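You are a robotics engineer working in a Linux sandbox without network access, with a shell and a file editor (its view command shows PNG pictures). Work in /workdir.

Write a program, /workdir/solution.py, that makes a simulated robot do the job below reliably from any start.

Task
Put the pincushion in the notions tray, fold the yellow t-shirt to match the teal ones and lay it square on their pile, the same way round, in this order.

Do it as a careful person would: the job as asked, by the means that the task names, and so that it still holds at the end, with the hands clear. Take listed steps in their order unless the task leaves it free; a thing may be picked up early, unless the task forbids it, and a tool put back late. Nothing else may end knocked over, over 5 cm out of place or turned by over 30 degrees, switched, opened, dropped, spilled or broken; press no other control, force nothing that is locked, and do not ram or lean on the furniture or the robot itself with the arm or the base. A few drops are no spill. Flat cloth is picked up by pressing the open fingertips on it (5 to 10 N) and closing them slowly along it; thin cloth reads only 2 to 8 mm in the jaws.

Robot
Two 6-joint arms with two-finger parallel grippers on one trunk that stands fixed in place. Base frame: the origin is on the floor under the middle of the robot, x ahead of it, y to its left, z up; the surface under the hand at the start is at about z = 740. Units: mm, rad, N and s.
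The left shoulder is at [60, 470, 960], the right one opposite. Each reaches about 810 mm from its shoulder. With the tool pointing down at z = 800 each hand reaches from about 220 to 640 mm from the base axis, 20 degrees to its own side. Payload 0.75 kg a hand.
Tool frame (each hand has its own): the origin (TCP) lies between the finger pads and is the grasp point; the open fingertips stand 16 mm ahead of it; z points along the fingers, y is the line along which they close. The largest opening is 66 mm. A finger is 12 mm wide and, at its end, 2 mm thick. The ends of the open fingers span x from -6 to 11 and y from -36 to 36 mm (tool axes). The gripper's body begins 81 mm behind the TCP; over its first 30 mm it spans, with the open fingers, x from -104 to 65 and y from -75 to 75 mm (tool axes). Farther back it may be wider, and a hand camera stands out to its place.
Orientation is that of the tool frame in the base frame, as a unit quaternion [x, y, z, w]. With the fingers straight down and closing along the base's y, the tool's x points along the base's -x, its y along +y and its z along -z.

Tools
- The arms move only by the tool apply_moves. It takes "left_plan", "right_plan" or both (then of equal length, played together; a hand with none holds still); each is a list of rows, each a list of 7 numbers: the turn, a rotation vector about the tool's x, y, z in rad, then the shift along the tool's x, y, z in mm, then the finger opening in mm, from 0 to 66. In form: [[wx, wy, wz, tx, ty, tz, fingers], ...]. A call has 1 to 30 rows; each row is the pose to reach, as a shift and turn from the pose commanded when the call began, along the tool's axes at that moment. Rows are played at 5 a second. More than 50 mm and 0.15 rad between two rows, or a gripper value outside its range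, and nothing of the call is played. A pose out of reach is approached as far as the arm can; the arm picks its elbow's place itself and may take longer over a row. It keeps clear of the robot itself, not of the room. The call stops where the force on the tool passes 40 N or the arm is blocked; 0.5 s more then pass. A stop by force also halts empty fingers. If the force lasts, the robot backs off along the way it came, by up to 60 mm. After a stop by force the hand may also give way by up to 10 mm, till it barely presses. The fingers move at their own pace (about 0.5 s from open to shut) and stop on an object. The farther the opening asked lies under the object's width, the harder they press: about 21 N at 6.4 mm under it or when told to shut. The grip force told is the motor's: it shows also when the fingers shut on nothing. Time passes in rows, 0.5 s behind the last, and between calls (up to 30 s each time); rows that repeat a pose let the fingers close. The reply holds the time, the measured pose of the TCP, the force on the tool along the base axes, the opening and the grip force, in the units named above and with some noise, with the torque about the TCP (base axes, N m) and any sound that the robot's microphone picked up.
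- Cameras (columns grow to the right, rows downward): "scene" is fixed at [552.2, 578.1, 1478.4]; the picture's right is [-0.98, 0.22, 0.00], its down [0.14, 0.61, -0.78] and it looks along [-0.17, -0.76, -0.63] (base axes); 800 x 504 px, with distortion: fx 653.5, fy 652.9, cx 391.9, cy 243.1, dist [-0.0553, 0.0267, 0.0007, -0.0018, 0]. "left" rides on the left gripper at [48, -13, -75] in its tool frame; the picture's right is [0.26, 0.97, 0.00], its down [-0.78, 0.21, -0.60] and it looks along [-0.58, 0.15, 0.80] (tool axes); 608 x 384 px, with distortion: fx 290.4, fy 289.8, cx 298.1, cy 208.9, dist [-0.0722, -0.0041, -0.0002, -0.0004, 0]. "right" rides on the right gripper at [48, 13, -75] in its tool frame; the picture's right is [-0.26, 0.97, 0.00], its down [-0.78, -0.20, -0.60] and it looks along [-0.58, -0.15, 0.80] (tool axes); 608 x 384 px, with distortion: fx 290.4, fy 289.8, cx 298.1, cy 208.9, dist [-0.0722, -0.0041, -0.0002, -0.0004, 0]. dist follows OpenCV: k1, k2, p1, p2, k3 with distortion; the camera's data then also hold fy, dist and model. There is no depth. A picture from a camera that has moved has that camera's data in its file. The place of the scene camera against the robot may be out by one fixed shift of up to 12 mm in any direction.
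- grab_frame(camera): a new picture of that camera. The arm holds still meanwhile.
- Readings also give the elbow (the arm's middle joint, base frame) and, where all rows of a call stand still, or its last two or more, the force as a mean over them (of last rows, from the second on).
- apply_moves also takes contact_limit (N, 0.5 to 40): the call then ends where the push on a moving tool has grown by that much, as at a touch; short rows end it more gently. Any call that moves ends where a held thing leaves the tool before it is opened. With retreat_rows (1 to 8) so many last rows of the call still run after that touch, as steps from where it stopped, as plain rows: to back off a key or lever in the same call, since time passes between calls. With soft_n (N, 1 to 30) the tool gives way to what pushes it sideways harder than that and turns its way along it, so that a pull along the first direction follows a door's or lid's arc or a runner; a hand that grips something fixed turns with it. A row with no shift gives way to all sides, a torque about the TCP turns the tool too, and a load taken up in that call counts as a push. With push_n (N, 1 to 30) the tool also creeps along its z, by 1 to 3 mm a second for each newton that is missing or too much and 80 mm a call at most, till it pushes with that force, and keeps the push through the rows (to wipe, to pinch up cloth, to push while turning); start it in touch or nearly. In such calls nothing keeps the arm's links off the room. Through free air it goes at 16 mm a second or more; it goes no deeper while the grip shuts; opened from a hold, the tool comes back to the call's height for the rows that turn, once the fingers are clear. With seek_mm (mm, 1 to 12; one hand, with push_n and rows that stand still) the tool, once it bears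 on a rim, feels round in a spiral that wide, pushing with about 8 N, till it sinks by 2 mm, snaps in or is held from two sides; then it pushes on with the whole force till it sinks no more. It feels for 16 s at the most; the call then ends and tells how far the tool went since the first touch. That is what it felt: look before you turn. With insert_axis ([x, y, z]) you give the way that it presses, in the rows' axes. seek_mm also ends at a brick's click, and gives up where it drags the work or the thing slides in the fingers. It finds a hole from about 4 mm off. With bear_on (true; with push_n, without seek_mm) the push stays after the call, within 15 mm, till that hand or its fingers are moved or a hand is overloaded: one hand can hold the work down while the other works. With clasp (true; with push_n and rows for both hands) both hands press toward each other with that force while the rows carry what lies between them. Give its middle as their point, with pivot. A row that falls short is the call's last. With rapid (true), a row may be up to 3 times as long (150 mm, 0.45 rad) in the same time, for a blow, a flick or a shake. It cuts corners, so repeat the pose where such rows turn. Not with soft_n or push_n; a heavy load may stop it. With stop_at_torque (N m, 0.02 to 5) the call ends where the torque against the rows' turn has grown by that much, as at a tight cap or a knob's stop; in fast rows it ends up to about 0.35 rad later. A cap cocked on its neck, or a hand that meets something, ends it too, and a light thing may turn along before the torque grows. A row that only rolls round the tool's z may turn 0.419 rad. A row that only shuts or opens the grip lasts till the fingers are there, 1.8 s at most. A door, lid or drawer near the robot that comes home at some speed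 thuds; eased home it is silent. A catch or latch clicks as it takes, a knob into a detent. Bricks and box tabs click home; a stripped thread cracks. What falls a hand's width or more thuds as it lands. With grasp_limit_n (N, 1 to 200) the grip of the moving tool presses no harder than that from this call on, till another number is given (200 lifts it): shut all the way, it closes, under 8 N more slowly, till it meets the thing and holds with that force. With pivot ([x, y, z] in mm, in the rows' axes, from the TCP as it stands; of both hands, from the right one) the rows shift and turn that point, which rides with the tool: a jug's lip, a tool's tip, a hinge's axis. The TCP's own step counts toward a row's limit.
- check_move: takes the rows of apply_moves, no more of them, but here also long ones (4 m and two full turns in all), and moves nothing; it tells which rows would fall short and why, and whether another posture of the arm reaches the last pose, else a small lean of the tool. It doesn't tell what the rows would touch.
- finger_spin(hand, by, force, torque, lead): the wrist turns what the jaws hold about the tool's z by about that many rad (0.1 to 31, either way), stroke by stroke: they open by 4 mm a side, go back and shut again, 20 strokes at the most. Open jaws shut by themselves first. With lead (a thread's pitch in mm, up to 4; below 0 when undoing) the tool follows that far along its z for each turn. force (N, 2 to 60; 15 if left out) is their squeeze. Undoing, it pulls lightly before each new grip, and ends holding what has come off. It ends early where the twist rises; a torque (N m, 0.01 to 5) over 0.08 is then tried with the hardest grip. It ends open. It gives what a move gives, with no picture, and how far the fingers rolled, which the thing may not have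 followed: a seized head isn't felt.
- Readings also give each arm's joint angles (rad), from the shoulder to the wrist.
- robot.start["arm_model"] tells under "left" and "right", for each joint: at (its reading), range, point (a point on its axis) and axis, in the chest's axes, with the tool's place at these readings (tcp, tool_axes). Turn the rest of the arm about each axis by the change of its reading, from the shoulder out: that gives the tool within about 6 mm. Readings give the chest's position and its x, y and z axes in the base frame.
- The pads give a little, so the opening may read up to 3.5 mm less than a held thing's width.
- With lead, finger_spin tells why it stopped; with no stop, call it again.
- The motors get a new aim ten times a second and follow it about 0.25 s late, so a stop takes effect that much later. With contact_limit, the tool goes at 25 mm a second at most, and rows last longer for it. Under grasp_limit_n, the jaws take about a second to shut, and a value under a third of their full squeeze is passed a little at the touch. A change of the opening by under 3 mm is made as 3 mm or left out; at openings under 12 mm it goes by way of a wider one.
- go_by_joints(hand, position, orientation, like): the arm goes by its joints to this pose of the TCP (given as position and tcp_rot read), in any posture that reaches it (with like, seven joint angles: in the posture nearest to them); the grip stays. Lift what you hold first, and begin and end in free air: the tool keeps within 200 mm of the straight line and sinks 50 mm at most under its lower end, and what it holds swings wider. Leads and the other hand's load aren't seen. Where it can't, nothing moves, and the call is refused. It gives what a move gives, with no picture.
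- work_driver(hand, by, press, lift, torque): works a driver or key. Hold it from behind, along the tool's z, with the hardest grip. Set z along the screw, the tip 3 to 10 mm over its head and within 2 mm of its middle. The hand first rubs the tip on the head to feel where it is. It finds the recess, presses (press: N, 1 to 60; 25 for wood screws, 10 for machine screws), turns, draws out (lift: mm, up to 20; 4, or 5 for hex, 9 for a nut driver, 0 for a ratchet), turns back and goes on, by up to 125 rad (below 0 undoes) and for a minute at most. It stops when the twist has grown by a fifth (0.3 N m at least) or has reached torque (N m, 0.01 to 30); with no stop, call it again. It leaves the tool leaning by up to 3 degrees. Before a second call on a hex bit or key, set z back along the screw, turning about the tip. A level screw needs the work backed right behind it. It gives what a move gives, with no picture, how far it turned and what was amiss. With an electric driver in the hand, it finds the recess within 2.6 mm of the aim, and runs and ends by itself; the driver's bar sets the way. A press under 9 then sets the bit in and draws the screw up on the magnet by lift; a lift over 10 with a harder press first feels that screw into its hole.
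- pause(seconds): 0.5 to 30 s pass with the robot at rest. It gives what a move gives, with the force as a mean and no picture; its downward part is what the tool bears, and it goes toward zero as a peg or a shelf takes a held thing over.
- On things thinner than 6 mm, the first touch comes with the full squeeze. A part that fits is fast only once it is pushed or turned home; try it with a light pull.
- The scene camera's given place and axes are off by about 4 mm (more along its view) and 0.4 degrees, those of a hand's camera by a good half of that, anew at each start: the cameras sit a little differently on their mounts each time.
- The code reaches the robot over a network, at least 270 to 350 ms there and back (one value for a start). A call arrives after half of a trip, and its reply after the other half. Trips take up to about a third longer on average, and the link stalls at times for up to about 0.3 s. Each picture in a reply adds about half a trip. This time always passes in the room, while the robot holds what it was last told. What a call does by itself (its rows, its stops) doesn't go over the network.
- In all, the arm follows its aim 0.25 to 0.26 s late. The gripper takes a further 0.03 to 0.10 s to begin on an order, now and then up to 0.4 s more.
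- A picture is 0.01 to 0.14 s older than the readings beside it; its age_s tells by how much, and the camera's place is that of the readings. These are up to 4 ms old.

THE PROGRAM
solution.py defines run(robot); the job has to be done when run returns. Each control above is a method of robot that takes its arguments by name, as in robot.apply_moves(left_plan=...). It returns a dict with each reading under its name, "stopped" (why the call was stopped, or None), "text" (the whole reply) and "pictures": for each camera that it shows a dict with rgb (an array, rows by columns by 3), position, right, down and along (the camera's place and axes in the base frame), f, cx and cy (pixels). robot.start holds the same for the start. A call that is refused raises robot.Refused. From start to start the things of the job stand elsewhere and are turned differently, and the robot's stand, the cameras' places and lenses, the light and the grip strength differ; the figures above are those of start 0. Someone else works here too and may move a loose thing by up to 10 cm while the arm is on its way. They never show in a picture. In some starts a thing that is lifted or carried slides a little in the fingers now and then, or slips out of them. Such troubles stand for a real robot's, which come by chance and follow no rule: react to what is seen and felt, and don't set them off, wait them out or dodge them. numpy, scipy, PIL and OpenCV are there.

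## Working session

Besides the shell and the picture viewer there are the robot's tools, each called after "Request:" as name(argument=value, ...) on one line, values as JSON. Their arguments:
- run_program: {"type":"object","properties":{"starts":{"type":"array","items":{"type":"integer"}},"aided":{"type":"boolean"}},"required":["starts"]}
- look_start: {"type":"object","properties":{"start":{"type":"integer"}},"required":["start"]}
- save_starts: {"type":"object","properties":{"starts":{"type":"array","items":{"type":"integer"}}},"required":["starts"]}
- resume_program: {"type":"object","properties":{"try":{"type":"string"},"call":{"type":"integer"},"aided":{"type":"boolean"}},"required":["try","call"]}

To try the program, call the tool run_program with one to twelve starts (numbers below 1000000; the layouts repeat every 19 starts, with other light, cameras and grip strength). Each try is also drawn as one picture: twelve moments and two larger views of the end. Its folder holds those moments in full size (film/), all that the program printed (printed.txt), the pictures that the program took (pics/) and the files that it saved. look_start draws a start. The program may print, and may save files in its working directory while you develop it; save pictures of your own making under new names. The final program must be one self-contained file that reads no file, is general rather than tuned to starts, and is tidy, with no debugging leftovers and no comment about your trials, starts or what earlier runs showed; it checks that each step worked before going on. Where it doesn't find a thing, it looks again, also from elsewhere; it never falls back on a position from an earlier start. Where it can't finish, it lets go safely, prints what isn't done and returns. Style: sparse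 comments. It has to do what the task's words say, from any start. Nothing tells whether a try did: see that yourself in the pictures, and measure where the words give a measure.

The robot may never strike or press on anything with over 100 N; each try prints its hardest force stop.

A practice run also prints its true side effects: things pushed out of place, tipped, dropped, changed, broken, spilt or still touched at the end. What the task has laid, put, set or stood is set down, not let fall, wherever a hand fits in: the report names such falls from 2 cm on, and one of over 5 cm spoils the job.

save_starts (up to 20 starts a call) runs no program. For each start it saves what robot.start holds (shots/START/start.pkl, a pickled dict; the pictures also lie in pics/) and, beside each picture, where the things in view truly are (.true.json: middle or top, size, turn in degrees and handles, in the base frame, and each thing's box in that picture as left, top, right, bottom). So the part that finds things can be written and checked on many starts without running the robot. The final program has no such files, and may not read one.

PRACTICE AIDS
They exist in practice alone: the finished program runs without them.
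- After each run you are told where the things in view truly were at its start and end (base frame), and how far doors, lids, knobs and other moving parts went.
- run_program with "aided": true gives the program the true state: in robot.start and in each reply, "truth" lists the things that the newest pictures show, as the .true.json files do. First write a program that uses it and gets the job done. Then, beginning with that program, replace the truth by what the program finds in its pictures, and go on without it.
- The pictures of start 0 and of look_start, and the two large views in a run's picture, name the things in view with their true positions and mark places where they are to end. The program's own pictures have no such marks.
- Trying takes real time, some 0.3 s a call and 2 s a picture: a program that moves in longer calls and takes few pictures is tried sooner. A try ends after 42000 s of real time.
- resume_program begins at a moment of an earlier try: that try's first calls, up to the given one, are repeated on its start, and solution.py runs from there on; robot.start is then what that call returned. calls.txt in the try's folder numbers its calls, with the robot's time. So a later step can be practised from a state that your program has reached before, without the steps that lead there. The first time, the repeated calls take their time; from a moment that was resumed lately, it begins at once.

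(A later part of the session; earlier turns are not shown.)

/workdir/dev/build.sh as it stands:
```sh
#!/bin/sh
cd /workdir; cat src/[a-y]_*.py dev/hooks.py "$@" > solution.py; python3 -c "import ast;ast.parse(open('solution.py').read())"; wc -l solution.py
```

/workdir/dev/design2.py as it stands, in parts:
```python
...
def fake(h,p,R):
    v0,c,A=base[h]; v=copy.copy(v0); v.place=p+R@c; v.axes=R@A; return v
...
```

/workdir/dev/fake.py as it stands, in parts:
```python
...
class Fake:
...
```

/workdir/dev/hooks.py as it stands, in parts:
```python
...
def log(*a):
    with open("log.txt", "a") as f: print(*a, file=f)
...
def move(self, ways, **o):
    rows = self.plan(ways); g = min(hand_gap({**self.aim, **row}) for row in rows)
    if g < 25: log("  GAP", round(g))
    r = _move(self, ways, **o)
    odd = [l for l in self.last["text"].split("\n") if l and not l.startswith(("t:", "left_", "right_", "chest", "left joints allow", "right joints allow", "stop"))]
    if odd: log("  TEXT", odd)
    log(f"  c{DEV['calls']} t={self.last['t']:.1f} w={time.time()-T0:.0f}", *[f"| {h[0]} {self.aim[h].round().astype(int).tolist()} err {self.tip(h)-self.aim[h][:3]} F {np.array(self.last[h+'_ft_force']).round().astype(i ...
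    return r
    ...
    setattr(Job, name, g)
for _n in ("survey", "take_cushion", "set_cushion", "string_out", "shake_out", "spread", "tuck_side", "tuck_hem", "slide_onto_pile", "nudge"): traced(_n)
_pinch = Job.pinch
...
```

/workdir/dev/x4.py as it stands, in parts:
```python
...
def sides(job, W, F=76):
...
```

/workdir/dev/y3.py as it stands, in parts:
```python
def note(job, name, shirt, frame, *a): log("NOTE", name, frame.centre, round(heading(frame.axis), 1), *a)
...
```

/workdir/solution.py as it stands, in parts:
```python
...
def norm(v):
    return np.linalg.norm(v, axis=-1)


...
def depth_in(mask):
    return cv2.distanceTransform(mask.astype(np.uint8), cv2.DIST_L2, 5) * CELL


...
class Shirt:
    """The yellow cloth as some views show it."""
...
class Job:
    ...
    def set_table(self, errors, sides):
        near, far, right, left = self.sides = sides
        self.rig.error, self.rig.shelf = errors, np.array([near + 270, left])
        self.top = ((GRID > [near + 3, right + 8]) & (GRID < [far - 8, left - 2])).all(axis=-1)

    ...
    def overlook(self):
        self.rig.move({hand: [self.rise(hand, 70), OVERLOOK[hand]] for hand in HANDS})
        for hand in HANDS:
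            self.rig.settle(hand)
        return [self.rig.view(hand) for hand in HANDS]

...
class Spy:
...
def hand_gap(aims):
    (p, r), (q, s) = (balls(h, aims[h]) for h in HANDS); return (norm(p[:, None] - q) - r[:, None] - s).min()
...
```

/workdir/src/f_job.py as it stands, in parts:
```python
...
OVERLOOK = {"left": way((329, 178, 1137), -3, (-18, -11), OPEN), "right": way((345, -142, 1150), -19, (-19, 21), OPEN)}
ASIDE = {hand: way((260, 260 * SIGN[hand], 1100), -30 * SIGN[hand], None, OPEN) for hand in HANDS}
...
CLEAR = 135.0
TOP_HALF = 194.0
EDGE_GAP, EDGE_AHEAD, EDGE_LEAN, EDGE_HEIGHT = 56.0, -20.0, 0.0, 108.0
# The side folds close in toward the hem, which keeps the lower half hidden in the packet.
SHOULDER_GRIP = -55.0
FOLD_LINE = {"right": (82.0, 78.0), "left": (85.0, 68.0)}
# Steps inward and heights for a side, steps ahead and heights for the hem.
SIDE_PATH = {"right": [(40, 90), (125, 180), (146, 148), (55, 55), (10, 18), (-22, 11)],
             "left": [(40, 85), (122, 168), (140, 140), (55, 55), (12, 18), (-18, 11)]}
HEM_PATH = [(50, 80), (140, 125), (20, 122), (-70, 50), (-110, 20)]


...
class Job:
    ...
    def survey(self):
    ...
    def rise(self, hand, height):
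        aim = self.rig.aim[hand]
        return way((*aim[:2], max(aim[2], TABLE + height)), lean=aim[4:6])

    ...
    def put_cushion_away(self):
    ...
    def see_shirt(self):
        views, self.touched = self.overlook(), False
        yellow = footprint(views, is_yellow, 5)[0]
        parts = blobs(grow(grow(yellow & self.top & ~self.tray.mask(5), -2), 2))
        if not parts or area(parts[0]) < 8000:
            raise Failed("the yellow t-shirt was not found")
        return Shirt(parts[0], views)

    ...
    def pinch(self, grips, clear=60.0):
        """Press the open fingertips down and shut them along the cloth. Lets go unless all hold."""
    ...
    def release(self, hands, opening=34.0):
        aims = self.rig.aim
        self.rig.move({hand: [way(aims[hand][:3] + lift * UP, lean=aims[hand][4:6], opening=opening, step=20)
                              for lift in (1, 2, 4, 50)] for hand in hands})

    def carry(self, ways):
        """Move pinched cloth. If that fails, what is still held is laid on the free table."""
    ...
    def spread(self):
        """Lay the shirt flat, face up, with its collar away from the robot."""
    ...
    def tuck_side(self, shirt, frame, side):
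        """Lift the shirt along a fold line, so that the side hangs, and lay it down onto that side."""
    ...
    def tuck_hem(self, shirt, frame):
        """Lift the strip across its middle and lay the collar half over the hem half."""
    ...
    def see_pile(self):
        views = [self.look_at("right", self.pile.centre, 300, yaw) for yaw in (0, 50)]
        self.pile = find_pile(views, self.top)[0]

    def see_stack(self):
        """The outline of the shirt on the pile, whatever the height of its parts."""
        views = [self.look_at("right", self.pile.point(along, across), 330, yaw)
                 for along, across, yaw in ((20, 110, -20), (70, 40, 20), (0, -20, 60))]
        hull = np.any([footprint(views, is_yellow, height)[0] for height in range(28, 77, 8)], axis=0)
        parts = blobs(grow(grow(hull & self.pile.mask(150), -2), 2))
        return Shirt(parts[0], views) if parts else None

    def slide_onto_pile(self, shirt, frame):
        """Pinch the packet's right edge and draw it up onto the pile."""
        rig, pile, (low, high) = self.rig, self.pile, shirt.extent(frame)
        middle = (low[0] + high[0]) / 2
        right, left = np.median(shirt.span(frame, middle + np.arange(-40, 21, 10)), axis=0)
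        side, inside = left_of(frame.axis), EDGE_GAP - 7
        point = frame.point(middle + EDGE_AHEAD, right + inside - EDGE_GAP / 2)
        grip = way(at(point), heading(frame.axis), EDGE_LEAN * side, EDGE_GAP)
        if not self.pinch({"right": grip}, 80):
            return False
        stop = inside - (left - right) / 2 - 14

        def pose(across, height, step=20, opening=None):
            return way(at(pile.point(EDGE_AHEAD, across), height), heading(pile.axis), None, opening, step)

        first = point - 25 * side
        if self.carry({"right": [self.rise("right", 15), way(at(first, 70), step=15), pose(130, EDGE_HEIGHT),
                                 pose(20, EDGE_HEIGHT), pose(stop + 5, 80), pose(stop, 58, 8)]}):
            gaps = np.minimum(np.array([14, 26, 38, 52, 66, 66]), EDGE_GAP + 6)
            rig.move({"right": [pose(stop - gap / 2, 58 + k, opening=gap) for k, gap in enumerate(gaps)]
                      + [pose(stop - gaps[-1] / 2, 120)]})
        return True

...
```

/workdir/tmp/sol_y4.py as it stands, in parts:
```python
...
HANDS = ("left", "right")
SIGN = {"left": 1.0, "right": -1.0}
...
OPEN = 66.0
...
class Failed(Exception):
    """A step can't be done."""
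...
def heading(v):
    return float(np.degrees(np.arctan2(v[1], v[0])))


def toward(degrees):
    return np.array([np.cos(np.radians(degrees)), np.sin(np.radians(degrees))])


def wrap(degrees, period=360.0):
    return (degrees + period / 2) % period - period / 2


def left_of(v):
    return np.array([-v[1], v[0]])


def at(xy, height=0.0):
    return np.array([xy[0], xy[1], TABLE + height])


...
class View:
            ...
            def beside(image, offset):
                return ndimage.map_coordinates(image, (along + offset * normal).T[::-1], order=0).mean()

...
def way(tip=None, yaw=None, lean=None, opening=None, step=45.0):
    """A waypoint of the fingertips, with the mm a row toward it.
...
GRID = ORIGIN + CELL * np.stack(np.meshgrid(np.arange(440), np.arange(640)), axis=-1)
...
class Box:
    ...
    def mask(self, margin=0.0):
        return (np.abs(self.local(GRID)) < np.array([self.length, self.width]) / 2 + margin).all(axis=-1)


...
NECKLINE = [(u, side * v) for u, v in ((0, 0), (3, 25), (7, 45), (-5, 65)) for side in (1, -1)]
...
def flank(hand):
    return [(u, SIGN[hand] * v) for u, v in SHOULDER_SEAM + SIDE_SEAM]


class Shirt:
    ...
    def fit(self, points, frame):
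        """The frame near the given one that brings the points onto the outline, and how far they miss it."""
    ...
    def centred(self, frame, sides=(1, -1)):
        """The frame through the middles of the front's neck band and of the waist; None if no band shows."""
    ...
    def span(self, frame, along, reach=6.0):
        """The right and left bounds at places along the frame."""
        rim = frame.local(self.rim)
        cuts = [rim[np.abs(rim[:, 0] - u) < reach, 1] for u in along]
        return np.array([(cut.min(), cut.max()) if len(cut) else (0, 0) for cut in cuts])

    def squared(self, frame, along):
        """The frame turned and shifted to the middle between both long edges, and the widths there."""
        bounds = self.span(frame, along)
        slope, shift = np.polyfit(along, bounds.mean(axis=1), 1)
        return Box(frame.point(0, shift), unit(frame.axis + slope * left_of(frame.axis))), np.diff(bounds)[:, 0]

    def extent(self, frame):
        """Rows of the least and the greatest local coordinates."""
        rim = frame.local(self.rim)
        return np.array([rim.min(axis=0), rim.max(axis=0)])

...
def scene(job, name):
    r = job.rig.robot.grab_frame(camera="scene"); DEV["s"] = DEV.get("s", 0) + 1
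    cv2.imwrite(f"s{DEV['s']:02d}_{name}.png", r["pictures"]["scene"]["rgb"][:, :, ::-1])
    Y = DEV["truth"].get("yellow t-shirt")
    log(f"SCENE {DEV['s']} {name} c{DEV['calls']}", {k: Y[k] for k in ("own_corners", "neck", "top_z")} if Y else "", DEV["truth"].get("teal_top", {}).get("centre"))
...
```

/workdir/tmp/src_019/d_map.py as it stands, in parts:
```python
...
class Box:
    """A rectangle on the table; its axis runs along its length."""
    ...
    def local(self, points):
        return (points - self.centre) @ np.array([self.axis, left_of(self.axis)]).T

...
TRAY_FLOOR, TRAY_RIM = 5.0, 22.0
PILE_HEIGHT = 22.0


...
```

View /workdir/tmp/a.png

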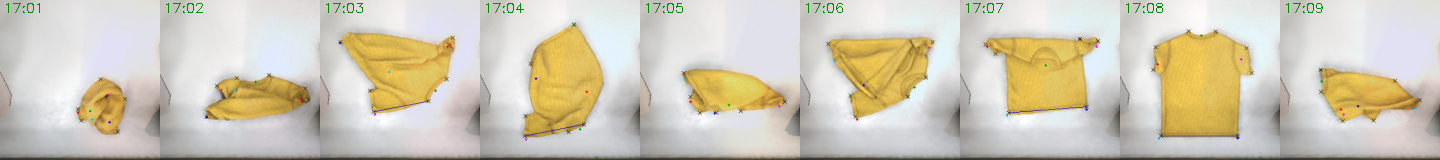

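```bash
cd /workdir && cp -r src tmp/src_020 && python3 - <<'E'
import re
s=open('src/f_job.py').read()
a=s.index('    def slide_onto_pile'); s=s[:a]+'''    def slide_pile(self, goal):
        """Push the pile by its side, with both fingertips, to the goal."""
        start = self.pile
        ahead, across = start.local(goal.centre)
        sign, slant = np.sign(across), np.clip(ahead / abs(across), -0.35, 0.35)

        def pose(box, gap, height, step):
            push = sign * left_of(box.axis)
            point = box.point(-slant * PILE_WIDTH / 2 - 6) - (PILE_WIDTH / 2 + gap) * push
            return way(at(point, height), heading(box.axis) + 90 * sign, 14 * push * (sign < 0), OPEN, step)

        gap = 20 if sign > 0 else 40
        self.rig.move({"left": [self.rise("left", CLEAR), ASIDE["left"]]})
        self.rig.move({"right": [self.rise("right", CLEAR), pose(start, gap, CLEAR, 45), pose(start, gap, 7, 25),
                                 pose(start, 6, 7, 8), pose(goal, 6, 7, 14), pose(goal, 6, 7, 14),
                                 pose(goal, gap, 9, 12), pose(goal, gap, CLEAR, 30)]})
        self.pile = goal
'''
open('src/f_job.py','w').write(s)
s=open('src/d_map.py').read()
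s=s.replace("PILE_HEIGHT = 22.0","PILE_HEIGHT = 22.0\nPILE_LENGTH, PILE_WIDTH, PILE_TOP = 199.0, 180.0, 40.0")
open('src/d_map.py','w').write(s)
s=open('dev/hooks.py').read()
s=s.replace('"slide_onto_pile", "nudge"','"slide_pile"'); open('dev/hooks.py','w').write(s)
E
cat > dev/y5.py <<'E'
def teal():
    T = DEV["truth"]; return [(T[k]["centre"][:2], T[k]["yaw"] + 90) for k in ("teal_top", "teal_low") if k in T]
def est(job): return job.pile.centre.round().tolist(), round(heading(job.pile.axis), 1), round(job.pile.length), round(job.pile.width)
def experiment(job, L):
    job.survey(); job.see_pile(); log("PILE home", est(job), teal()); home = job.pile
    y = min(home.centre[1] + 220, -290)
    dx = np.clip(365 - home.centre[0], -0.15 * (y - home.centre[1]), 0.15 * (y - home.centre[1]))
    goal = Box((home.centre[0] + dx, y), toward(heading(home.axis) + np.clip(8 - heading(home.axis), -12, 12)), home.length, home.width)
    job.slide_pile(goal); log("PILE goal", est(job)); job.see_pile(); log("PILE there", est(job), teal())
    job.slide_pile(home); job.see_pile(); log("PILE back", est(job), teal())
E
dev/build.sh dev/y3.py dev/y5.py; python3 dev/fake.py N 0 3 9 2>&1 | tail -12; tail -12 tmp/fake/log.txt | cut -c1-200
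```

```text
1284 solution.py
start 0
wall 6 t 88.30000000000001
start 3
wall 6 t 90.3
start 9
wall 6 t 89.50000000000001
< slide_pile None
PILE goal ([377.0, -290.0], 11.2, 210, 190)
  c38 t=70.8 w=5 | r [287, -290, 1040, 0, -12, 0, 66] err [1.3 3.5 6.4] F [0 0 0] op 66.0 
  c40 t=73.9 w=5 | r [319, -359, 1040, 50, -8, -9, 66] err [-0.5 -2.5  5.5] F [0 0 0] op 66.0 
PILE there ([398.0, -424.0], 23.1, 209, 190) [([391.0, -417.0], 23.0), ([388.0, -421.0], 20.0)]
> slide_pile c41
  c42 t=75.5 w=5 | l [260, 260, 1100, -30, 0, 0, 66] err [-1.8  1.   5.2] F [0 0 0] op 66.0 
  c43 t=82.0 w=5 | r [420, -521, 875, 113, 0, 0, 66] err [ 7.9 -2.2 13.9] F [0 0 0] op 66.0 
< slide_pile None
  c44 t=86.5 w=6 | r [305, -412, 1040, 0, -12, 0, 66] err [1.4 2.1 9.8] F [0 0 0] op 66.0 
  c46 t=89.5 w=6 | r [337, -481, 1040, 50, -8, -9, 66] err [ 4.7 -1.8  6.2] F [0 0 0] op 66.0 
PILE back ([395.0, -413.0], 23.2, 210, 190) [([391.0, -417.0], 23.0), ([388.0, -421.0], 20.0)]
```

Request:
run_program(starts=[0,3,9,10,16,5], aided=true)

```text
start 0: the program ran to its end; ended at 98 s after 48 calls; force stops 0; side effects: none; picture: runs/021_start0/film.png
truly, at the start (base frame, mm): pincushion middle [277.0, 97.0, 756.0], turned -112.0 degrees; notions tray top [617.0, -439.0, 745.0], turned -54.0 degrees; yellow t-shirt middle [506.0, -80.0, 770.0], its own corners (two of the hem, then the upper outer ends) [[451.0, -97.0, 741.0], [463.0, -34.0, 741.0], [487.0, 16.0, 741.0], [551.0, -97.0, 741.0]], the middle of its top edge [494.0, -28.0, 773.0], 22% lying open; folded teal t-shirt middle [393.0, -470.0, 770.0], turned -97.0 degrees; folded teal t-shirt middle [385.0, -476.0, 750.0], turned -100.0 degrees; notions tray middle [617.0, -439.0, 751.0], turned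 -54.0 degrees; binding reel middle [658.0, -471.0, 753.0], turned -69.0 degrees
truly, at the end (base frame, mm): pincushion middle [277.0, 97.0, 756.0], turned -112.0 degrees; notions tray top [617.0, -439.0, 745.0], turned -54.0 degrees; yellow t-shirt middle [506.0, -80.0, 770.0], its own corners (two of the hem, then the upper outer ends) [[451.0, -97.0, 741.0], [463.0, -34.0, 741.0], [487.0, 16.0, 741.0], [551.0, -97.0, 741.0]], the middle of its top edge [494.0, -28.0, 773.0], 22% lying open; folded teal t-shirt middle [388.0, -471.0, 770.0], turned -99.0 degrees; folded teal t-shirt middle [384.0, -469.0, 750.0], turned -99.0 degrees; notions tray middle [617.0, -439.0, 751.0], turned -54.0 degrees; binding reel middle [658.0, -471.0, 753.0], turned -69.0 degrees
wall 126 t 97.6

start 3: the program ran to its end; ended at 102 s after 49 calls; force stops 0; side effects: none; picture: runs/021_start3/film.png
truly, at the start (base frame, mm): pincushion middle [307.0, 95.0, 756.0], turned -28.0 degrees; notions tray top [553.0, -401.0, 745.0], turned -57.0 degrees; yellow t-shirt middle [359.0, -178.0, 770.0], its own corners (two of the hem, then the upper outer ends) [[305.0, -195.0, 741.0], [316.0, -132.0, 741.0], [339.0, -83.0, 741.0], [404.0, -195.0, 741.0]], the middle of its top edge [346.0, -127.0, 773.0], 21% lying open; notions tray middle [553.0, -401.0, 751.0], turned -57.0 degrees; folded teal t-shirt middle [324.0, -542.0, 770.0], turned -81.0 degrees; folded teal t-shirt middle [320.0, -546.0, 750.0], turned -83.0 degrees; binding reel middle [593.0, -435.0, 753.0], turned -72.0 degrees
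truly, at the end (base frame, mm): pincushion middle [307.0, 95.0, 756.0], turned -28.0 degrees; notions tray top [553.0, -401.0, 745.0], turned -57.0 degrees; yellow t-shirt middle [346.0, -398.0, 762.0], its own corners (two of the hem, then the upper outer ends) [[289.0, -417.0, 741.0], [295.0, -336.0, 744.0], [332.0, -282.0, 747.0], [394.0, -426.0, 741.0]], the middle of its top edge [328.0, -333.0, 761.0], 23% lying open; folded teal t-shirt middle [314.0, -556.0, 770.0], turned -91.0 degrees; folded teal t-shirt middle [309.0, -557.0, 750.0], turned -91.0 degrees
wall 310 t 101.0

start 9: the program ran to its end; ended at 97 s after 48 calls; force stops 0; side effects: none; picture: runs/021_start9/film.png
truly, at the start (base frame, mm): pincushion middle [258.0, 177.0, 756.0], turned 13.0 degrees; notions tray top [617.0, -445.0, 745.0], turned -96.0 degrees; yellow t-shirt middle [476.0, -86.0, 770.0], its own corners (two of the hem, then the upper outer ends) [[424.0, -109.0, 741.0], [429.0, -45.0, 741.0], [448.0, 7.0, 741.0], [522.0, -99.0, 741.0]], the middle of its top edge [459.0, -36.0, 772.0], 21% lying open; folded teal t-shirt middle [391.0, -417.0, 770.0], turned -67.0 degrees; folded teal t-shirt middle [388.0, -421.0, 750.0], turned -70.0 degrees; notions tray middle [617.0, -445.0, 751.0], turned -96.0 degrees
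truly, at the end (base frame, mm): pincushion middle [258.0, 177.0, 756.0], turned 13.0 degrees; notions tray top [617.0, -445.0, 745.0], turned -96.0 degrees; yellow t-shirt middle [476.0, -86.0, 770.0], its own corners (two of the hem, then the upper outer ends) [[424.0, -109.0, 741.0], [429.0, -45.0, 741.0], [448.0, 7.0, 741.0], [522.0, -99.0, 741.0]], the middle of its top edge [459.0, -36.0, 772.0], 21% lying open; folded teal t-shirt middle [399.0, -413.0, 770.0], turned -70.0 degrees; folded teal t-shirt middle [394.0, -409.0, 750.0], turned -70.0 degrees; binding reel middle [627.0, -496.0, 753.0], turned -111.0 degrees; notions tray middle [617.0, -445.0, 751.0], turned -96.0 degrees
wall 120 t 96.5

start 10: the program ran to its end; ended at 97 s after 48 calls; force stops 0; side effects: none; picture: runs/021_start10/film.png
truly, at the start (base frame, mm): pincushion middle [362.0, 216.0, 756.0], turned -34.0 degrees; notions tray top [574.0, -350.0, 745.0], turned -75.0 degrees; yellow t-shirt middle [442.0, -6.0, 770.0], its own corners (two of the hem, then the upper outer ends) [[385.0, -7.0, 741.0], [414.0, 50.0, 741.0], [451.0, 91.0, 741.0], [480.0, -35.0, 741.0]], the middle of its top edge [445.0, 47.0, 772.0], 21% lying open; folded teal t-shirt middle [354.0, -443.0, 770.0], turned -100.0 degrees; notions tray middle [574.0, -350.0, 751.0], turned -75.0 degrees; folded teal t-shirt middle [346.0, -450.0, 750.0], turned -102.0 degrees; binding reel middle [602.0, -395.0, 753.0], turned -90.0 degrees
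truly, at the end (base frame, mm): pincushion middle [362.0, 216.0, 756.0], turned -34.0 degrees; notions tray top [574.0, -350.0, 745.0], turned -75.0 degrees; yellow t-shirt middle [442.0, -6.0, 770.0], its own corners (two of the hem, then the upper outer ends) [[385.0, -7.0, 741.0], [414.0, 50.0, 741.0], [451.0, 91.0, 741.0], [480.0, -35.0, 741.0]], the middle of its top edge [445.0, 47.0, 772.0], 21% lying open; folded teal t-shirt middle [358.0, -440.0, 770.0], turned -101.0 degrees; folded teal t-shirt middle [355.0, -438.0, 750.0], turned -101.0 degrees; binding reel middle [602.0, -395.0, 753.0], turned -90.0 degrees; notions tray middle [574.0, -350.0, 751.0], turned -75.0 degrees
wall 120 t 96.8

start 16: the program ran to its end; ended at 97 s after 48 calls; force stops 0; side effects: none; picture: runs/021_start16/film.png
truly, at the start (base frame, mm): pincushion middle [369.0, 205.0, 756.0], turned 86.0 degrees; notions tray top [587.0, -269.0, 745.0], turned -72.0 degrees; yellow t-shirt middle [373.0, 45.0, 770.0], its own corners (two of the hem, then the upper outer ends) [[315.0, 43.0, 741.0], [343.0, 101.0, 741.0], [379.0, 142.0, 741.0], [411.0, 17.0, 741.0]], the middle of its top edge [374.0, 98.0, 772.0], 21% lying open; folded teal t-shirt middle [338.0, -443.0, 770.0], turned -76.0 degrees; folded teal t-shirt middle [334.0, -447.0, 750.0], turned -79.0 degrees
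truly, at the end (base frame, mm): pincushion middle [369.0, 205.0, 756.0], turned 86.0 degrees; notions tray top [587.0, -269.0, 745.0], turned -72.0 degrees; yellow t-shirt middle [373.0, 45.0, 770.0], its own corners (two of the hem, then the upper outer ends) [[315.0, 43.0, 741.0], [343.0, 101.0, 741.0], [379.0, 142.0, 741.0], [411.0, 17.0, 741.0]], the middle of its top edge [374.0, 98.0, 772.0], 21% lying open; folded teal t-shirt middle [363.0, -437.0, 770.0], turned -78.0 degrees; folded teal t-shirt middle [360.0, -433.0, 750.0], turned -79.0 degrees
wall 116 t 96.4

start 5: the program ran to its end; ended at 99 s after 48 calls; force stops 0; side effects: none; picture: runs/021_start5/film.png
truly, at the start (base frame, mm): pincushion middle [235.0, 51.0, 756.0], turned -92.0 degrees; notions tray top [556.0, -327.0, 745.0], turned -76.0 degrees; yellow t-shirt middle [377.0, -43.0, 770.0], its own corners (two of the hem, then the upper outer ends) [[320.0, -48.0, 741.0], [345.0, 11.0, 741.0], [378.0, 55.0, 741.0], [417.0, -68.0, 741.0]], the middle of its top edge [376.0, 10.0, 772.0], 22% lying open; folded teal t-shirt middle [332.0, -437.0, 770.0], turned -96.0 degrees; folded teal t-shirt middle [325.0, -443.0, 750.0], turned -98.0 degrees; notions tray middle [556.0, -327.0, 751.0], turned -76.0 degrees; binding reel middle [582.0, -372.0, 753.0], turned -91.0 degrees
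truly, at the end (base frame, mm): pincushion middle [235.0, 51.0, 756.0], turned -92.0 degrees; notions tray top [556.0, -327.0, 745.0], turned -76.0 degrees; yellow t-shirt middle [377.0, -43.0, 770.0], its own corners (two of the hem, then the upper outer ends) [[320.0, -48.0, 741.0], [345.0, 11.0, 741.0], [378.0, 55.0, 741.0], [417.0, -68.0, 741.0]], the middle of its top edge [376.0, 10.0, 772.0], 22% lying open; folded teal t-shirt middle [335.0, -435.0, 770.0], turned -97.0 degrees; folded teal t-shirt middle [334.0, -434.0, 750.0], turned -97.0 degrees
wall 159 t 98.5
```

```bash
cd /workdir && for s in 0 3 9 10 16 5; do echo "== $s"; grep -h -E "^(PILE|  TEXT|  GAP)" runs/021_start$s/log.txt | cut -c1-200; done; grep -A4 "> slide_pile" runs/021_start16/log.txt | cut -c1-200
```

```text
== 0
PILE home ([386.0, -475.0], -6.6, 201, 180) [([393.0, -470.0], -7.0), ([385.0, -476.0], -10.0)]
PILE goal ([365.0, -290.0], 5.4, 201, 180)
PILE there ([369.0, -292.0], 7.8, 200, 180) [([375.0, -290.0], 8.0), ([371.0, -296.0], 7.0)]
PILE back ([382.0, -474.0], -9.0, 198, 177) [([388.0, -471.0], -9.0), ([384.0, -469.0], -9.0)]
== 3
PILE home ([326.0, -548.0], 9.2, 202, 182) [([324.0, -542.0], 9.0), ([320.0, -546.0], 7.0)]
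PILE goal ([359.0, -328.0], 8.0, 202, 182)
PILE there ([347.0, -332.0], 10.0, 203, 184) [([344.0, -326.0], 11.0), ([339.0, -333.0], 10.0)]
PILE back ([316.0, -558.0], -1.3, 199, 178) [([314.0, -556.0], -1.0), ([309.0, -557.0], -1.0)]
== 9
PILE home ([392.0, -422.0], 23.0, 202, 180) [([391.0, -417.0], 23.0), ([388.0, -421.0], 20.0)]
PILE goal ([372.0, -290.0], 11.0, 202, 180)
PILE there ([363.0, -291.0], 15.3, 202, 181) [([362.0, -287.0], 15.0), ([358.0, -295.0], 14.0)]
PILE back ([401.0, -417.0], 20.9, 199, 177) [([399.0, -413.0], 20.0), ([394.0, -409.0], 20.0)]
== 10
PILE home ([355.0, -444.0], -9.0, 201, 181) [([354.0, -443.0], -10.0), ([346.0, -450.0], -12.0)]
PILE goal ([365.0, -290.0], 3.0, 201, 181)
PILE there ([361.0, -290.0], 5.4, 199, 182) [([361.0, -288.0], 6.0), ([356.0, -294.0], 4.0)]
PILE back ([362.0, -437.0], -11.7, 198, 173) [([358.0, -440.0], -11.0), ([355.0, -438.0], -11.0)]
== 16
PILE home ([338.0, -447.0], 14.0, 201, 180) [([338.0, -443.0], 14.0), ([334.0, -447.0], 11.0)]
PILE goal ([362.0, -290.0], 8.0, 201, 180)
PILE there ([348.0, -293.0], 11.8, 201, 182) [([348.0, -290.0], 12.0), ([343.0, -298.0], 10.0)]
PILE back ([365.0, -437.0], 10.8, 199, 176) [([363.0, -437.0], 12.0), ([360.0, -433.0], 11.0)]
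== 5
PILE home ([335.0, -438.0], -5.4, 199, 180) [([332.0, -437.0], -6.0), ([325.0, -443.0], -8.0)]
PILE goal ([357.0, -290.0], 6.6, 199, 180)
PILE there ([353.0, -297.0], 8.4, 202, 180) [([349.0, -292.0], 10.0), ([345.0, -299.0], 8.0)]
PILE back ([340.0, -433.0], -7.6, 195, 171) [([335.0, -435.0], -7.0), ([334.0, -434.0], -7.0)]
> slide_pile c34
  c35 t=59.2 w=68 | l [260, 260, 1100, -30, 0, 0, 66] err [-2.  -0.  -1.2] F [ 5 -5  4] op 66.0 
  c37 t=68.6 w=81 | r [340, -404, 875, 98, 0, 0, 66] err [ 2.6 -0.7 -0.9] F [ 0  0 -4] op 66.0 
< slide_pile None
PILE goal ([362.0, -290.0], 8.0, 201, 180)
--
> slide_pile c41
  c42 t=77.7 w=91 | l [260, 260, 1100, -30, 0, 0, 66] err [-3.7  0.  -1.7] F [ 2 -2  2] op 66.0 
  c44 t=89.7 w=108 | r [325, -316, 875, -76, 3, -14, 66] err [ 1.6  1.5 -0.8] F [ 0  0 -4] op 66.0 
< slide_pile None
  c45 t=93.2 w=111 | r [248, -447, 1040, 0, -12, 0, 66] err [1.  1.4 0.2] F [ 0  0 -3] op 66.0 
```

View /workdir/runs/021_start16/film.png

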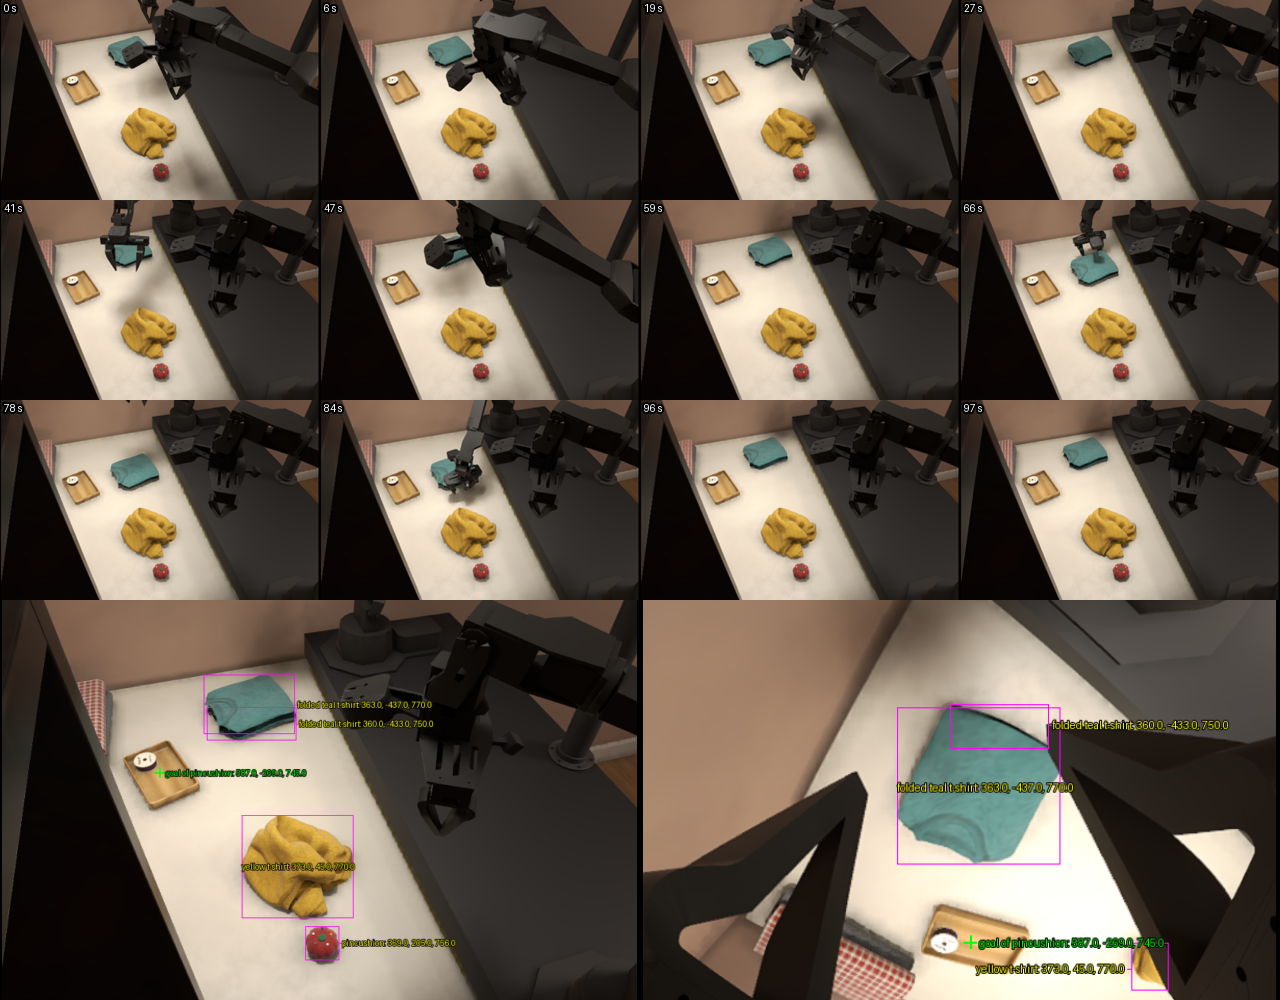

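```bash
cd /workdir && python3 - <<'E'
s=open('src/f_job.py').read()
a=s.index('    def slide_pile'); s=s[:a]+'''    def beside(self, shirt):
        """A place right of the shirt that the pile gets to along an arc, and where both hands reach over it."""
        (x, y), yaw = self.pile.centre, heading(self.pile.axis)
        cloth = GRID[shirt.mask & (GRID[..., 0] < 520)][:, 1].min()
        run = max(cloth - 125 - y, 1.0)
        tray = GRID[self.tray.mask() & (GRID[..., 1] > cloth - 240)][:, 0].min(initial=1000)
        wanted = min(max(365, self.sides[0] + 125), tray - 120)
        turned = np.clip(2 * np.degrees(np.arctan2(x - wanted, run)) - yaw, -5, 15)
        turned = np.clip(turned, yaw - run / 9, yaw + run / 9)
        x -= run * np.tan(np.radians(yaw + turned) / 2)
        x += np.clip(wanted - x, -0.1 * run, 0.1 * run)
        return Box((x, y + run - abs(turned)), toward(turned), PILE_LENGTH, PILE_WIDTH)

    def slide_pile(self, goal):
        """Push the pile by its side, with both fingertips, along an arc to the goal."""
        start, yaw = self.pile, heading(self.pile.axis)
        swing = wrap(heading(goal.axis) - yaw)
        chord = Box(start.centre, toward(yaw + swing / 2))
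        ahead, across = chord.local(goal.centre)
        sign, slant = np.sign(across), np.clip(ahead / abs(across), -0.3, 0.3)

        def pose(share, gap, height, step):
            bulge = across * np.radians(swing) * share * (1 - share) / 2
            box = Box(chord.point(share * ahead + bulge, share * across), toward(yaw + share * swing))
            point = box.point(-slant * PILE_WIDTH / 2 - 4, -sign * (PILE_WIDTH / 2 + gap))
            return way(at(point, height), yaw + share * swing + 90 * sign, 14 * min(sign, 0) * left_of(box.axis), OPEN, step)

        gap = 20 if sign > 0 else 40
        self.rig.move({"left": [self.rise("left", CLEAR), ASIDE["left"]]})
        self.rig.move({"right": [self.rise("right", CLEAR), pose(0, gap, CLEAR, 45), pose(0, gap, 7, 25), pose(0, 6, 7, 8)]
                      + [pose(share, 6, 7, 15) for share in (0.25, 0.5, 0.75, 1, 1)]
                      + [pose(1, gap, 9, 12), pose(1, gap, CLEAR, 30)]})
        self.pile = goal

    def at_fold(self, hand, frame, along, height, step=30.0, opening=None):
        """A hand beside the frame's middle line, closing along it and leaning away from the other hand."""
        point = frame.point(along, SIGN[hand] * FOLD_GRIP)
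        lean = -FOLD_LEAN[hand] * left_of(frame.axis) - [0.55 * max(275 - point[0], 0), 0]
        return way(at(point, height), heading(frame.axis) + 90 * SIGN[hand], lean, opening, step)

    def lay_on_pile(self, frame, along):
        """Lift the shirt by the fold that both hands hold, and lay it on the pile from the collar back."""
        ways = {hand: [self.rise(hand, 12), self.at_fold(hand, frame, along + 30, 130), self.at_fold(hand, frame, along + 60, 255)]
                + [self.at_fold(hand, self.pile, *step) for step in PILE_PATH] for hand in HANDS}
        if not self.carry(ways):
            return False
        self.release(HANDS, 40)
        return True
'''
s=s.replace("EDGE_GAP, EDGE_AHEAD, EDGE_LEAN, EDGE_HEIGHT = 56.0, -20.0, 0.0, 108.0\n","FOLD_GRIP, FOLD_LEAN = 54.0, {\"left\": 30.0, \"right\": -18.0}\n")
s=s.replace('HEM_PATH = [(50, 80), (140, 125), (20, 122), (-70, 50), (-110, 20)]','HEM_PATH = [(50, 80), (140, 125), (20, 122), (-70, 50), (-110, 20)]\nPILE_PATH = [(120, 260), (120, 260), (120, 255), (105, 222, 20), (15, 150, 20), (-55, 85, 20), (-85, 58, 12)]')
s=s.replace('"left": [(40, 85), (122, 168), (140, 140), (55, 55), (12, 18), (-18, 11)]}','"left": [(40, 80), (120, 158), (135, 135), (55, 55), (12, 18), (-18, 11)]}')
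s=s.replace('FOLD_LINE = {"right": (82.0, 78.0), "left": (85.0, 68.0)}','FOLD_LINE = {"right": (82.0, 81.0), "left": (85.0, 72.0)}')
s=s.replace("hull & self.pile.mask(150)","hull & self.top & self.pile.mask(150)")
open('src/f_job.py','w').write(s)
E
cat > dev/y6.py <<'E'
def teal():
    T = DEV["truth"]; return [(T[k]["centre"][:2], T[k]["yaw"] + 90) for k in ("teal_top", "teal_low") if k in T]
def est(job): return job.pile.centre.round().tolist(), round(heading(job.pile.axis), 1), round(job.pile.length), round(job.pile.width)
def strip(job):
    shirt, frame = job.spread()
    for k in range(3):
        done, shirt = job.tuck_side(shirt, frame, "right"), job.see_shirt()
        if done: break
    frame, miss = shirt.fit(NECKLINE + flank("left"), frame)
    frame = shirt.centred(frame, [1]) or frame
    job.note("side1", shirt, frame, miss, shirt.span(frame, np.arange(-320, -30, 40))[:, 0])
    for k in range(3):
        done, shirt = job.tuck_side(shirt, frame, "left"), job.see_shirt()
        if done: break
    frame, widths = shirt.squared(frame, np.arange(-320, -40, 20))
    job.note("strip", shirt, frame, widths, shirt.extent(frame).ravel())
    return shirt, frame
def grab(job, frame, along):
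    for k in range(2):
        if job.pinch({h: job.at_fold(h, frame, along, 0, 45, 40) for h in HANDS}): return True
    raise Failed("no pinch")
VAR = dict(zip((0, 1, 2, 4, 6, 8, 9, 11, 12, 13, 14, 3), "123" * 4))
def experiment(job, L):
    var = VAR.get(L, "1"); log("VAR", var)
    job.survey()
    job.put_cushion_away()
    shirt, frame = strip(job)
    if var == "3":
        job.tuck_hem(shirt, frame); shirt = job.see_shirt()
        frame = Box(GRID[shirt.mask].mean(axis=0), frame.axis)
        frame, widths = shirt.squared(frame, np.arange(-60, 51, 10))
        job.note("packet", shirt, frame, widths, shirt.extent(frame).ravel())
    job.rig.move({"left": [ASIDE["left"]]})
    job.see_pile(); log("PILE home", est(job), teal()); home = job.pile
    job.slide_pile(job.beside(shirt)); log("PILE goal", est(job)); job.see_pile(); log("PILE there", est(job), teal())
    job.pile.centre += [0, 3]
    job.rig.move({"right": [OVERLOOK["right"]]})
    if var == "1":
        along = shirt.extent(frame)[1, 0] - 203; grab(job, frame, along)
    elif var == "2":
        along = shirt.extent(frame)[1, 0] - 198; grab(job, frame, along)
        job.carry({h: [job.rise(h, 12)] + [job.at_fold(h, frame, along + a, z) for a, z in HEM_PATH] for h in HANDS}); along -= 110
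    else:
        along = shirt.extent(frame)[0, 0] + 15; grab(job, frame, along)
    job.lay_on_pile(frame, along)
    job.rig.move({"left": [job.rise("left", 200), ASIDE["left"]]})
    job.see_stack(); scene(job, "laid")
    job.slide_pile(home); job.see_stack(); log("PILE back", est(job), teal()); scene(job, "back")
LAYS = 9
E
dev/build.sh dev/y3.py dev/y6.py; for n in 0 1 2 8 ; do python3 dev/fake.py N $n 2>&1 | tail -3; grep -E "PILE|GAP" tmp/fake/log.txt | cut -c1-150; done; tail -32 tmp/fake/log.txt | cut -c1-220
```

```text
1355 solution.py
Failed: the left hand can't reach [ 526. -437. 1000.]

wall 8 t 162.00000000000009
PILE home ([398.0, -465.0], -7.0, 208, 189) [([393.0, -470.0], -7.0), ([385.0, -476.0], -10.0)]
PILE goal ([371.0, -300.0], 12.8, 199, 180)
PILE there ([400.0, -479.0], -6.9, 211, 189) [([393.0, -470.0], -7.0), ([385.0, -476.0], -10.0)]
Failed: the left hand can't reach [ 367. -331.  890.]

wall 8 t 159.0000000000001
  GAP 25
PILE home ([369.0, -380.0], 19.9, 210, 191) [([365.0, -385.0], 20.0), ([362.0, -390.0], 18.0)]
PILE goal ([354.0, -301.0], 10.0, 199, 180)
PILE there ([371.0, -389.0], 19.7, 210, 191) [([365.0, -385.0], 20.0), ([362.0, -390.0], 18.0)]
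Failed: the left hand can't reach [ 235. -278.  798.]

wall 8 t 175.80000000000013
  GAP 19
  GAP 25
PILE home ([332.0, -311.0], 15.1, 210, 190) [([327.0, -316.0], 15.0), ([323.0, -320.0], 12.0)]
PILE goal ([331.0, -319.0], 14.4, 199, 180)
PILE there ([331.0, -311.0], 15.1, 210, 190) [([327.0, -316.0], 15.0), ([323.0, -320.0], 12.0)]
  GAP 23
Failed: the t-shirt could not be spread out

wall 13 t 267.9500000000003
  c110 t=245.6 w=12 | l [292, 162, 753, -20, 0, 0, 0] err [-1.2 -1.9  1.5] F [0 0 0] op 3 | r [292, -102, 753, 20, 0, 0, 0] err [-1.3  2.3  2.3] F [0 0 0] op 3 
  c111 t=247.7 w=12 | l [292, 162, 803, -20, 0, 0, 34] err [ 4.7 -9.9 14.5] F [0 0 0] op 34.0 | r [292, -102, 803, 20, 0, 0, 34] err [ 3.8 10.6 17.9] F [0 0 0] op 34.0 
< shake_out 
  c112 t=250.3 w=12 | l [329, 178, 1137, -3, -18, -11, 66] err [0.5 0.5 7.6] F [0 0 0] op 66.0 | r [345, -142, 1150, -19, -19, 21, 66] err [ 0.1 -0.8  8.3] F [0 0 0] op 66.0 
SHOT 9 see c114 v38 {'own_corners': [[np.float64(303.0), np.float64(-112.0), 741], [np.float64(303.0), np.float64(172.0), 741], [np.float64(613.0), np.float64(-185.0), 741], [np.float64(613.0), np.float64(245.0), 741]], 
  area 115632.0 hem None flat (array([686.3,  31.8]), 0.4, np.float64(389.0), True)
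> shake_out c114
PINCH {'left': ([605.0, 232.0], 'B@15'), 'right': ([606.0, -172.0], 'A@15')}
  c115 t=254.8 w=13 | l [605, 206, 762, -24, 5, -2, 30] err [ 8.8 -0.7 12.5] F [0 0 0] op 30.0 | r [606, -172, 762, 29, 8, 4, 30] err [ 8.9  1.  13.1] F [0 0 0] op 30.0 
  c116 t=258.4 w=13 | l [602, 207, 732, -24, 4, -2, 0] err [12.3 -3.7 27.9] F [0 0 0] op 3 | r [602, -174, 732, 29, 8, 4, 0] err [ 8.1  0.7 12.6] F [0 0 0] op 3 
  held True
  c117 t=262.5 w=13 | l [290, 242, 1120, -20, 0, 0, 0] err [-3.4  0.5  6.6] F [0 0 0] op 3 | r [290, -182, 1120, 20, 0, 0, 0] err [-4.8 -2.5  8.8] F [0 0 0] op 3 
  c118 t=265.9 w=13 | l [590, 208, 753, -20, 1, 0, 0] err [ 7.  -1.2 11.8] F [0 0 0] op 3 | r [590, -178, 753, 20, 4, 2, 0] err [ 3.4 -0.5  6. ] F [0 0 0] op 3 
  c119 t=268.0 w=13 | l [590, 207, 803, -20, 2, -1, 34] err [ 9.3 -3.3 30.7] F [0 0 0] op 34.0 | r [590, -178, 803, 20, 4, 2, 34] err [ 9.9  3.1 32.2] F [0 0 0] op 34.0 
< shake_out 
Traceback (most recent call last):
  File "/workdir/solution.py", line 1287, in run
    try: experiment(job, layout(robot))
         ~~~~~~~~~~^^^^^^^^^^^^^^^^^^^^
  File "/workdir/solution.py", line 1333, in experiment
    shirt, frame = strip(job)
                   ~~~~~^^^^^
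  File "/workdir/solution.py", line 1311, in strip
    shirt, frame = job.spread()
                   ~~~~~~~~~~^^
  File "/workdir/solution.py", line 1267, in g
    log(f"> {name} c{DEV['calls']}"); r = f(job, *a, **k); log(f"< {name}", r if isinstance(r, (bool, type(None))) else ""); return r
                                          ~^^^^^^^^^^^^^^
  File "/workdir/solution.py", line 1061, in spread
    raise Failed("the t-shirt could not be spread out")
Failed: the t-shirt could not be spread out
```

```bash
cd /workdir && cat > dev/kin.py <<'E'
import sys,os,pickle,numpy as np
sys.path.insert(0,'/workdir/dev'); import fake, layouts
g={}; exec(compile(open('/workdir/solution.py').read(),'solution.py','exec'),g); globals().update(g)
for n in range(19):
    os.chdir('/workdir'); r=fake.Fake(n,fake.SH['N']); os.system('rm -rf tmp/fake; mkdir -p tmp/fake'); os.chdir('tmp/fake')
    job=Job(Spy(r)); job.set_table(job.rig.error,np.array([r.near,r.near+663,r.left-1000,r.left]))
    t=r.T['teal_top']; job.pile=home=Box(t['centre'][:2],toward(t['yaw']+90),199,180); t=r.T['notions tray']; job.tray=Box(t['top'][:2],toward(t['yaw']),170,110)
    fr=Box((max(r.near+20,262)+375,float(sys.argv[1])),toward(0)); S=Shirt(Box(fr.point(-188),fr.axis,380,165).mask(),[])
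    job.overlook(); goal=job.beside(S); job.slide_pile(goal); job.rig.move({"right":[OVERLOOK["right"]]})
    job.pinch({h: job.at_fold(h, fr, -200, 0, 45, 40) for h in HANDS})
    rows=[]; P=job.rig.plan; short=[]; W=job.rig.within_reach
    def wr(h,a): b=W(h,a); short.append(norm(b[:3]-a[:3])); return b
    job.rig.within_reach=wr
    job.rig.plan=lambda w:(lambda R:(rows.extend(R),R)[1])(P(w))
    job.lay_on_pile(fr,-200); L=np.array([[x[h] for h in HANDS] for x in rows]); job.rig.plan=P
    print(n,home.centre,round(heading(home.axis)),'->',goal.centre.round(),round(heading(goal.axis)),'near',r.near,'maxlean',norm(L[:,:,4:6]).max(0).round(),'end',L[-5,:,4:6].round().ravel(),'gap',round(min(hand_gap(x) for x in rows)),'short',round(max(short)),'traygap',round(depth_in(~job.tray.mask())[goal.mask()].min()))
    job.slide_pile(home)
    print(*[l for l in open('log.txt') if 'GAP' in l],end='')
E
python3 dev/kin.py 18
```

```text
0 [ 393. -470.] -7 -> [ 367. -204.] 15 near 242.0 maxlean [49. 24.] end [  9. -39.  -5.  17.] gap 46 short 10 traygap 133
1 [ 365. -385.] 20 -> [ 353. -191.] -2 near 230.0 maxlean [57. 24.] end [ -4. -30.  -4.  18.] gap 46 short 0 traygap 86
2 [ 327. -316.] 15 -> [ 322. -190.] 1 near 163.0 maxlean [50. 27.] end [-21. -30. -21.  18.] gap 44 short 0 traygap 61
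3 [ 324. -542.] 9 -> [ 347. -194.] -5 near 178.0 maxlean [60. 24.] end [ -7. -30.  -8.  18.] gap 45 short 0 traygap 69
4 [ 398. -420.] 8 -> [ 366. -197.] 8 near 241.0 maxlean [53. 24.] end [  4. -30.  -2.  18.] gap 46 short 0 traygap 70
5 [ 332. -437.] -6 -> [ 364. -194.] -5 near 181.0 maxlean [64. 24.] end [ -3. -30.   1.  18.] gap 46 short 0 traygap 26
6 [ 363. -457.] 14 -> [ 365. -194.] -5 near 231.0 maxlean [64. 24.] end [ -3. -30.   2.  18.] gap 46 short 0 traygap 157
7 [ 302. -362.] 12 -> [ 309. -194.] -5 near 188.0 maxlean [53. 34.] end [-28. -30. -29.  18.] gap 43 short 0 traygap 75
8 [ 425. -396.] -2 -> [ 398. -204.] 15 near 273.0 maxlean [55. 29.] end [ 13. -42.  -5.  17.] gap 46 short 0 traygap 123
9 [ 391. -417.] 23 -> [ 367. -191.] -2 near 242.0 maxlean [61. 24.] end [ -1. -30.   1.  18.] gap 46 short 0 traygap 131
10 [ 354. -443.] -10 -> [ 365. -194.] 5 near 199.0 maxlean [55. 24.] end [  3. -30.  -2.  18.] gap 46 short 0 traygap 32
11 [ 299. -260.] 4 -> [ 306. -193.] -4 near 184.0 maxlean [52. 35.] end [-30. -30. -30.  18.] gap 42 short 0 traygap 109
12 [ 343. -369.] -1 -> [ 365. -194.] -5 near 179.0 maxlean [64. 24.] end [ -3. -30.   2.  18.] gap 46 short 0 traygap 26
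13 [ 316. -424.] 1 -> [ 348. -194.] -5 near 176.0 maxlean [60. 24.] end [ -7. -30.  -8.  18.] gap 45 short 0 traygap 58
14 [ 375. -326.] -12 -> [ 372. -192.] 3 near 234.0 maxlean [57. 24.] end [  2. -30.  -1.  18.] gap 46 short 0 traygap 46
15 [ 324. -361.] 16 -> [ 322. -192.] -3 near 192.0 maxlean [53. 28.] end [-21. -30. -22.  18.] gap 44 short 0 traygap 66
16 [ 338. -443.] 14 -> [ 343. -194.] -5 near 212.0 maxlean [60. 24.] end [ -9. -30. -10.  18.] gap 45 short 0 traygap 68
17 [ 314. -347.] 11 -> [ 322. -194.] -5 near 184.0 maxlean [55. 28.] end [-21. -30. -22.  18.] gap 44 short 0 traygap 72
18 [ 416. -344.] -4 -> [ 388. -202.] 13 near 258.0 maxlean [54. 27.] end [ 10. -38.  -4.  18.] gap 46 short 0 traygap 68
```

```bash
cd /workdir && sed -i 's/run = max(cloth - 125 - y, 1.0)/run = max(cloth - 110 - y, 1.0)/; s/2 \* np.degrees(np.arctan2(x - wanted, run)) - yaw, -5, 15)/2 * np.degrees(np.arctan2(x - wanted, run)) - yaw, -2, 10)/' src/f_job.py && dev/build.sh dev/y3.py dev/y6.py && python3 dev/kin.py 18 | cut -c1-140 | sed -n '1,7p'
```

```text
1355 solution.py
0 [ 393. -470.] -7 -> [ 367. -184.] 10 near 242.0 maxlean [49. 24.] end [  5. -30.  -3.  18.] gap 46 short 0 traygap 145
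1 [ 365. -385.] 20 -> [ 353. -176.] -2 near 230.0 maxlean [54. 24.] end [ -4. -30.  -4.  18.] gap 46 short 0 traygap 90
2 [ 327. -316.] 15 -> [ 323. -175.] -1 near 163.0 maxlean [48. 27.] end [-20. -30. -20.  18.] gap 44 short 0 traygap 64
3 [ 324. -542.] 9 -> [ 338. -176.] -2 near 178.0 maxlean [51. 24.] end [-12. -30. -12.  18.] gap 45 short 0 traygap 91
4 [ 398. -420.] 8 -> [ 366. -181.] 7 near 241.0 maxlean [50. 24.] end [  4. -30.  -2.  18.] gap 46 short 0 traygap 80
5 [ 332. -437.] -6 -> [ 364. -176.] -2 near 181.0 maxlean [56. 24.] end [ -1. -30.   1.  18.] gap 46 short 0 traygap 24
6 [ 363. -457.] 14 -> [ 362. -176.] -2 near 231.0 maxlean [56. 24.] end [ -1. -30.   0.  18.] gap 46 short 0 traygap 171
```

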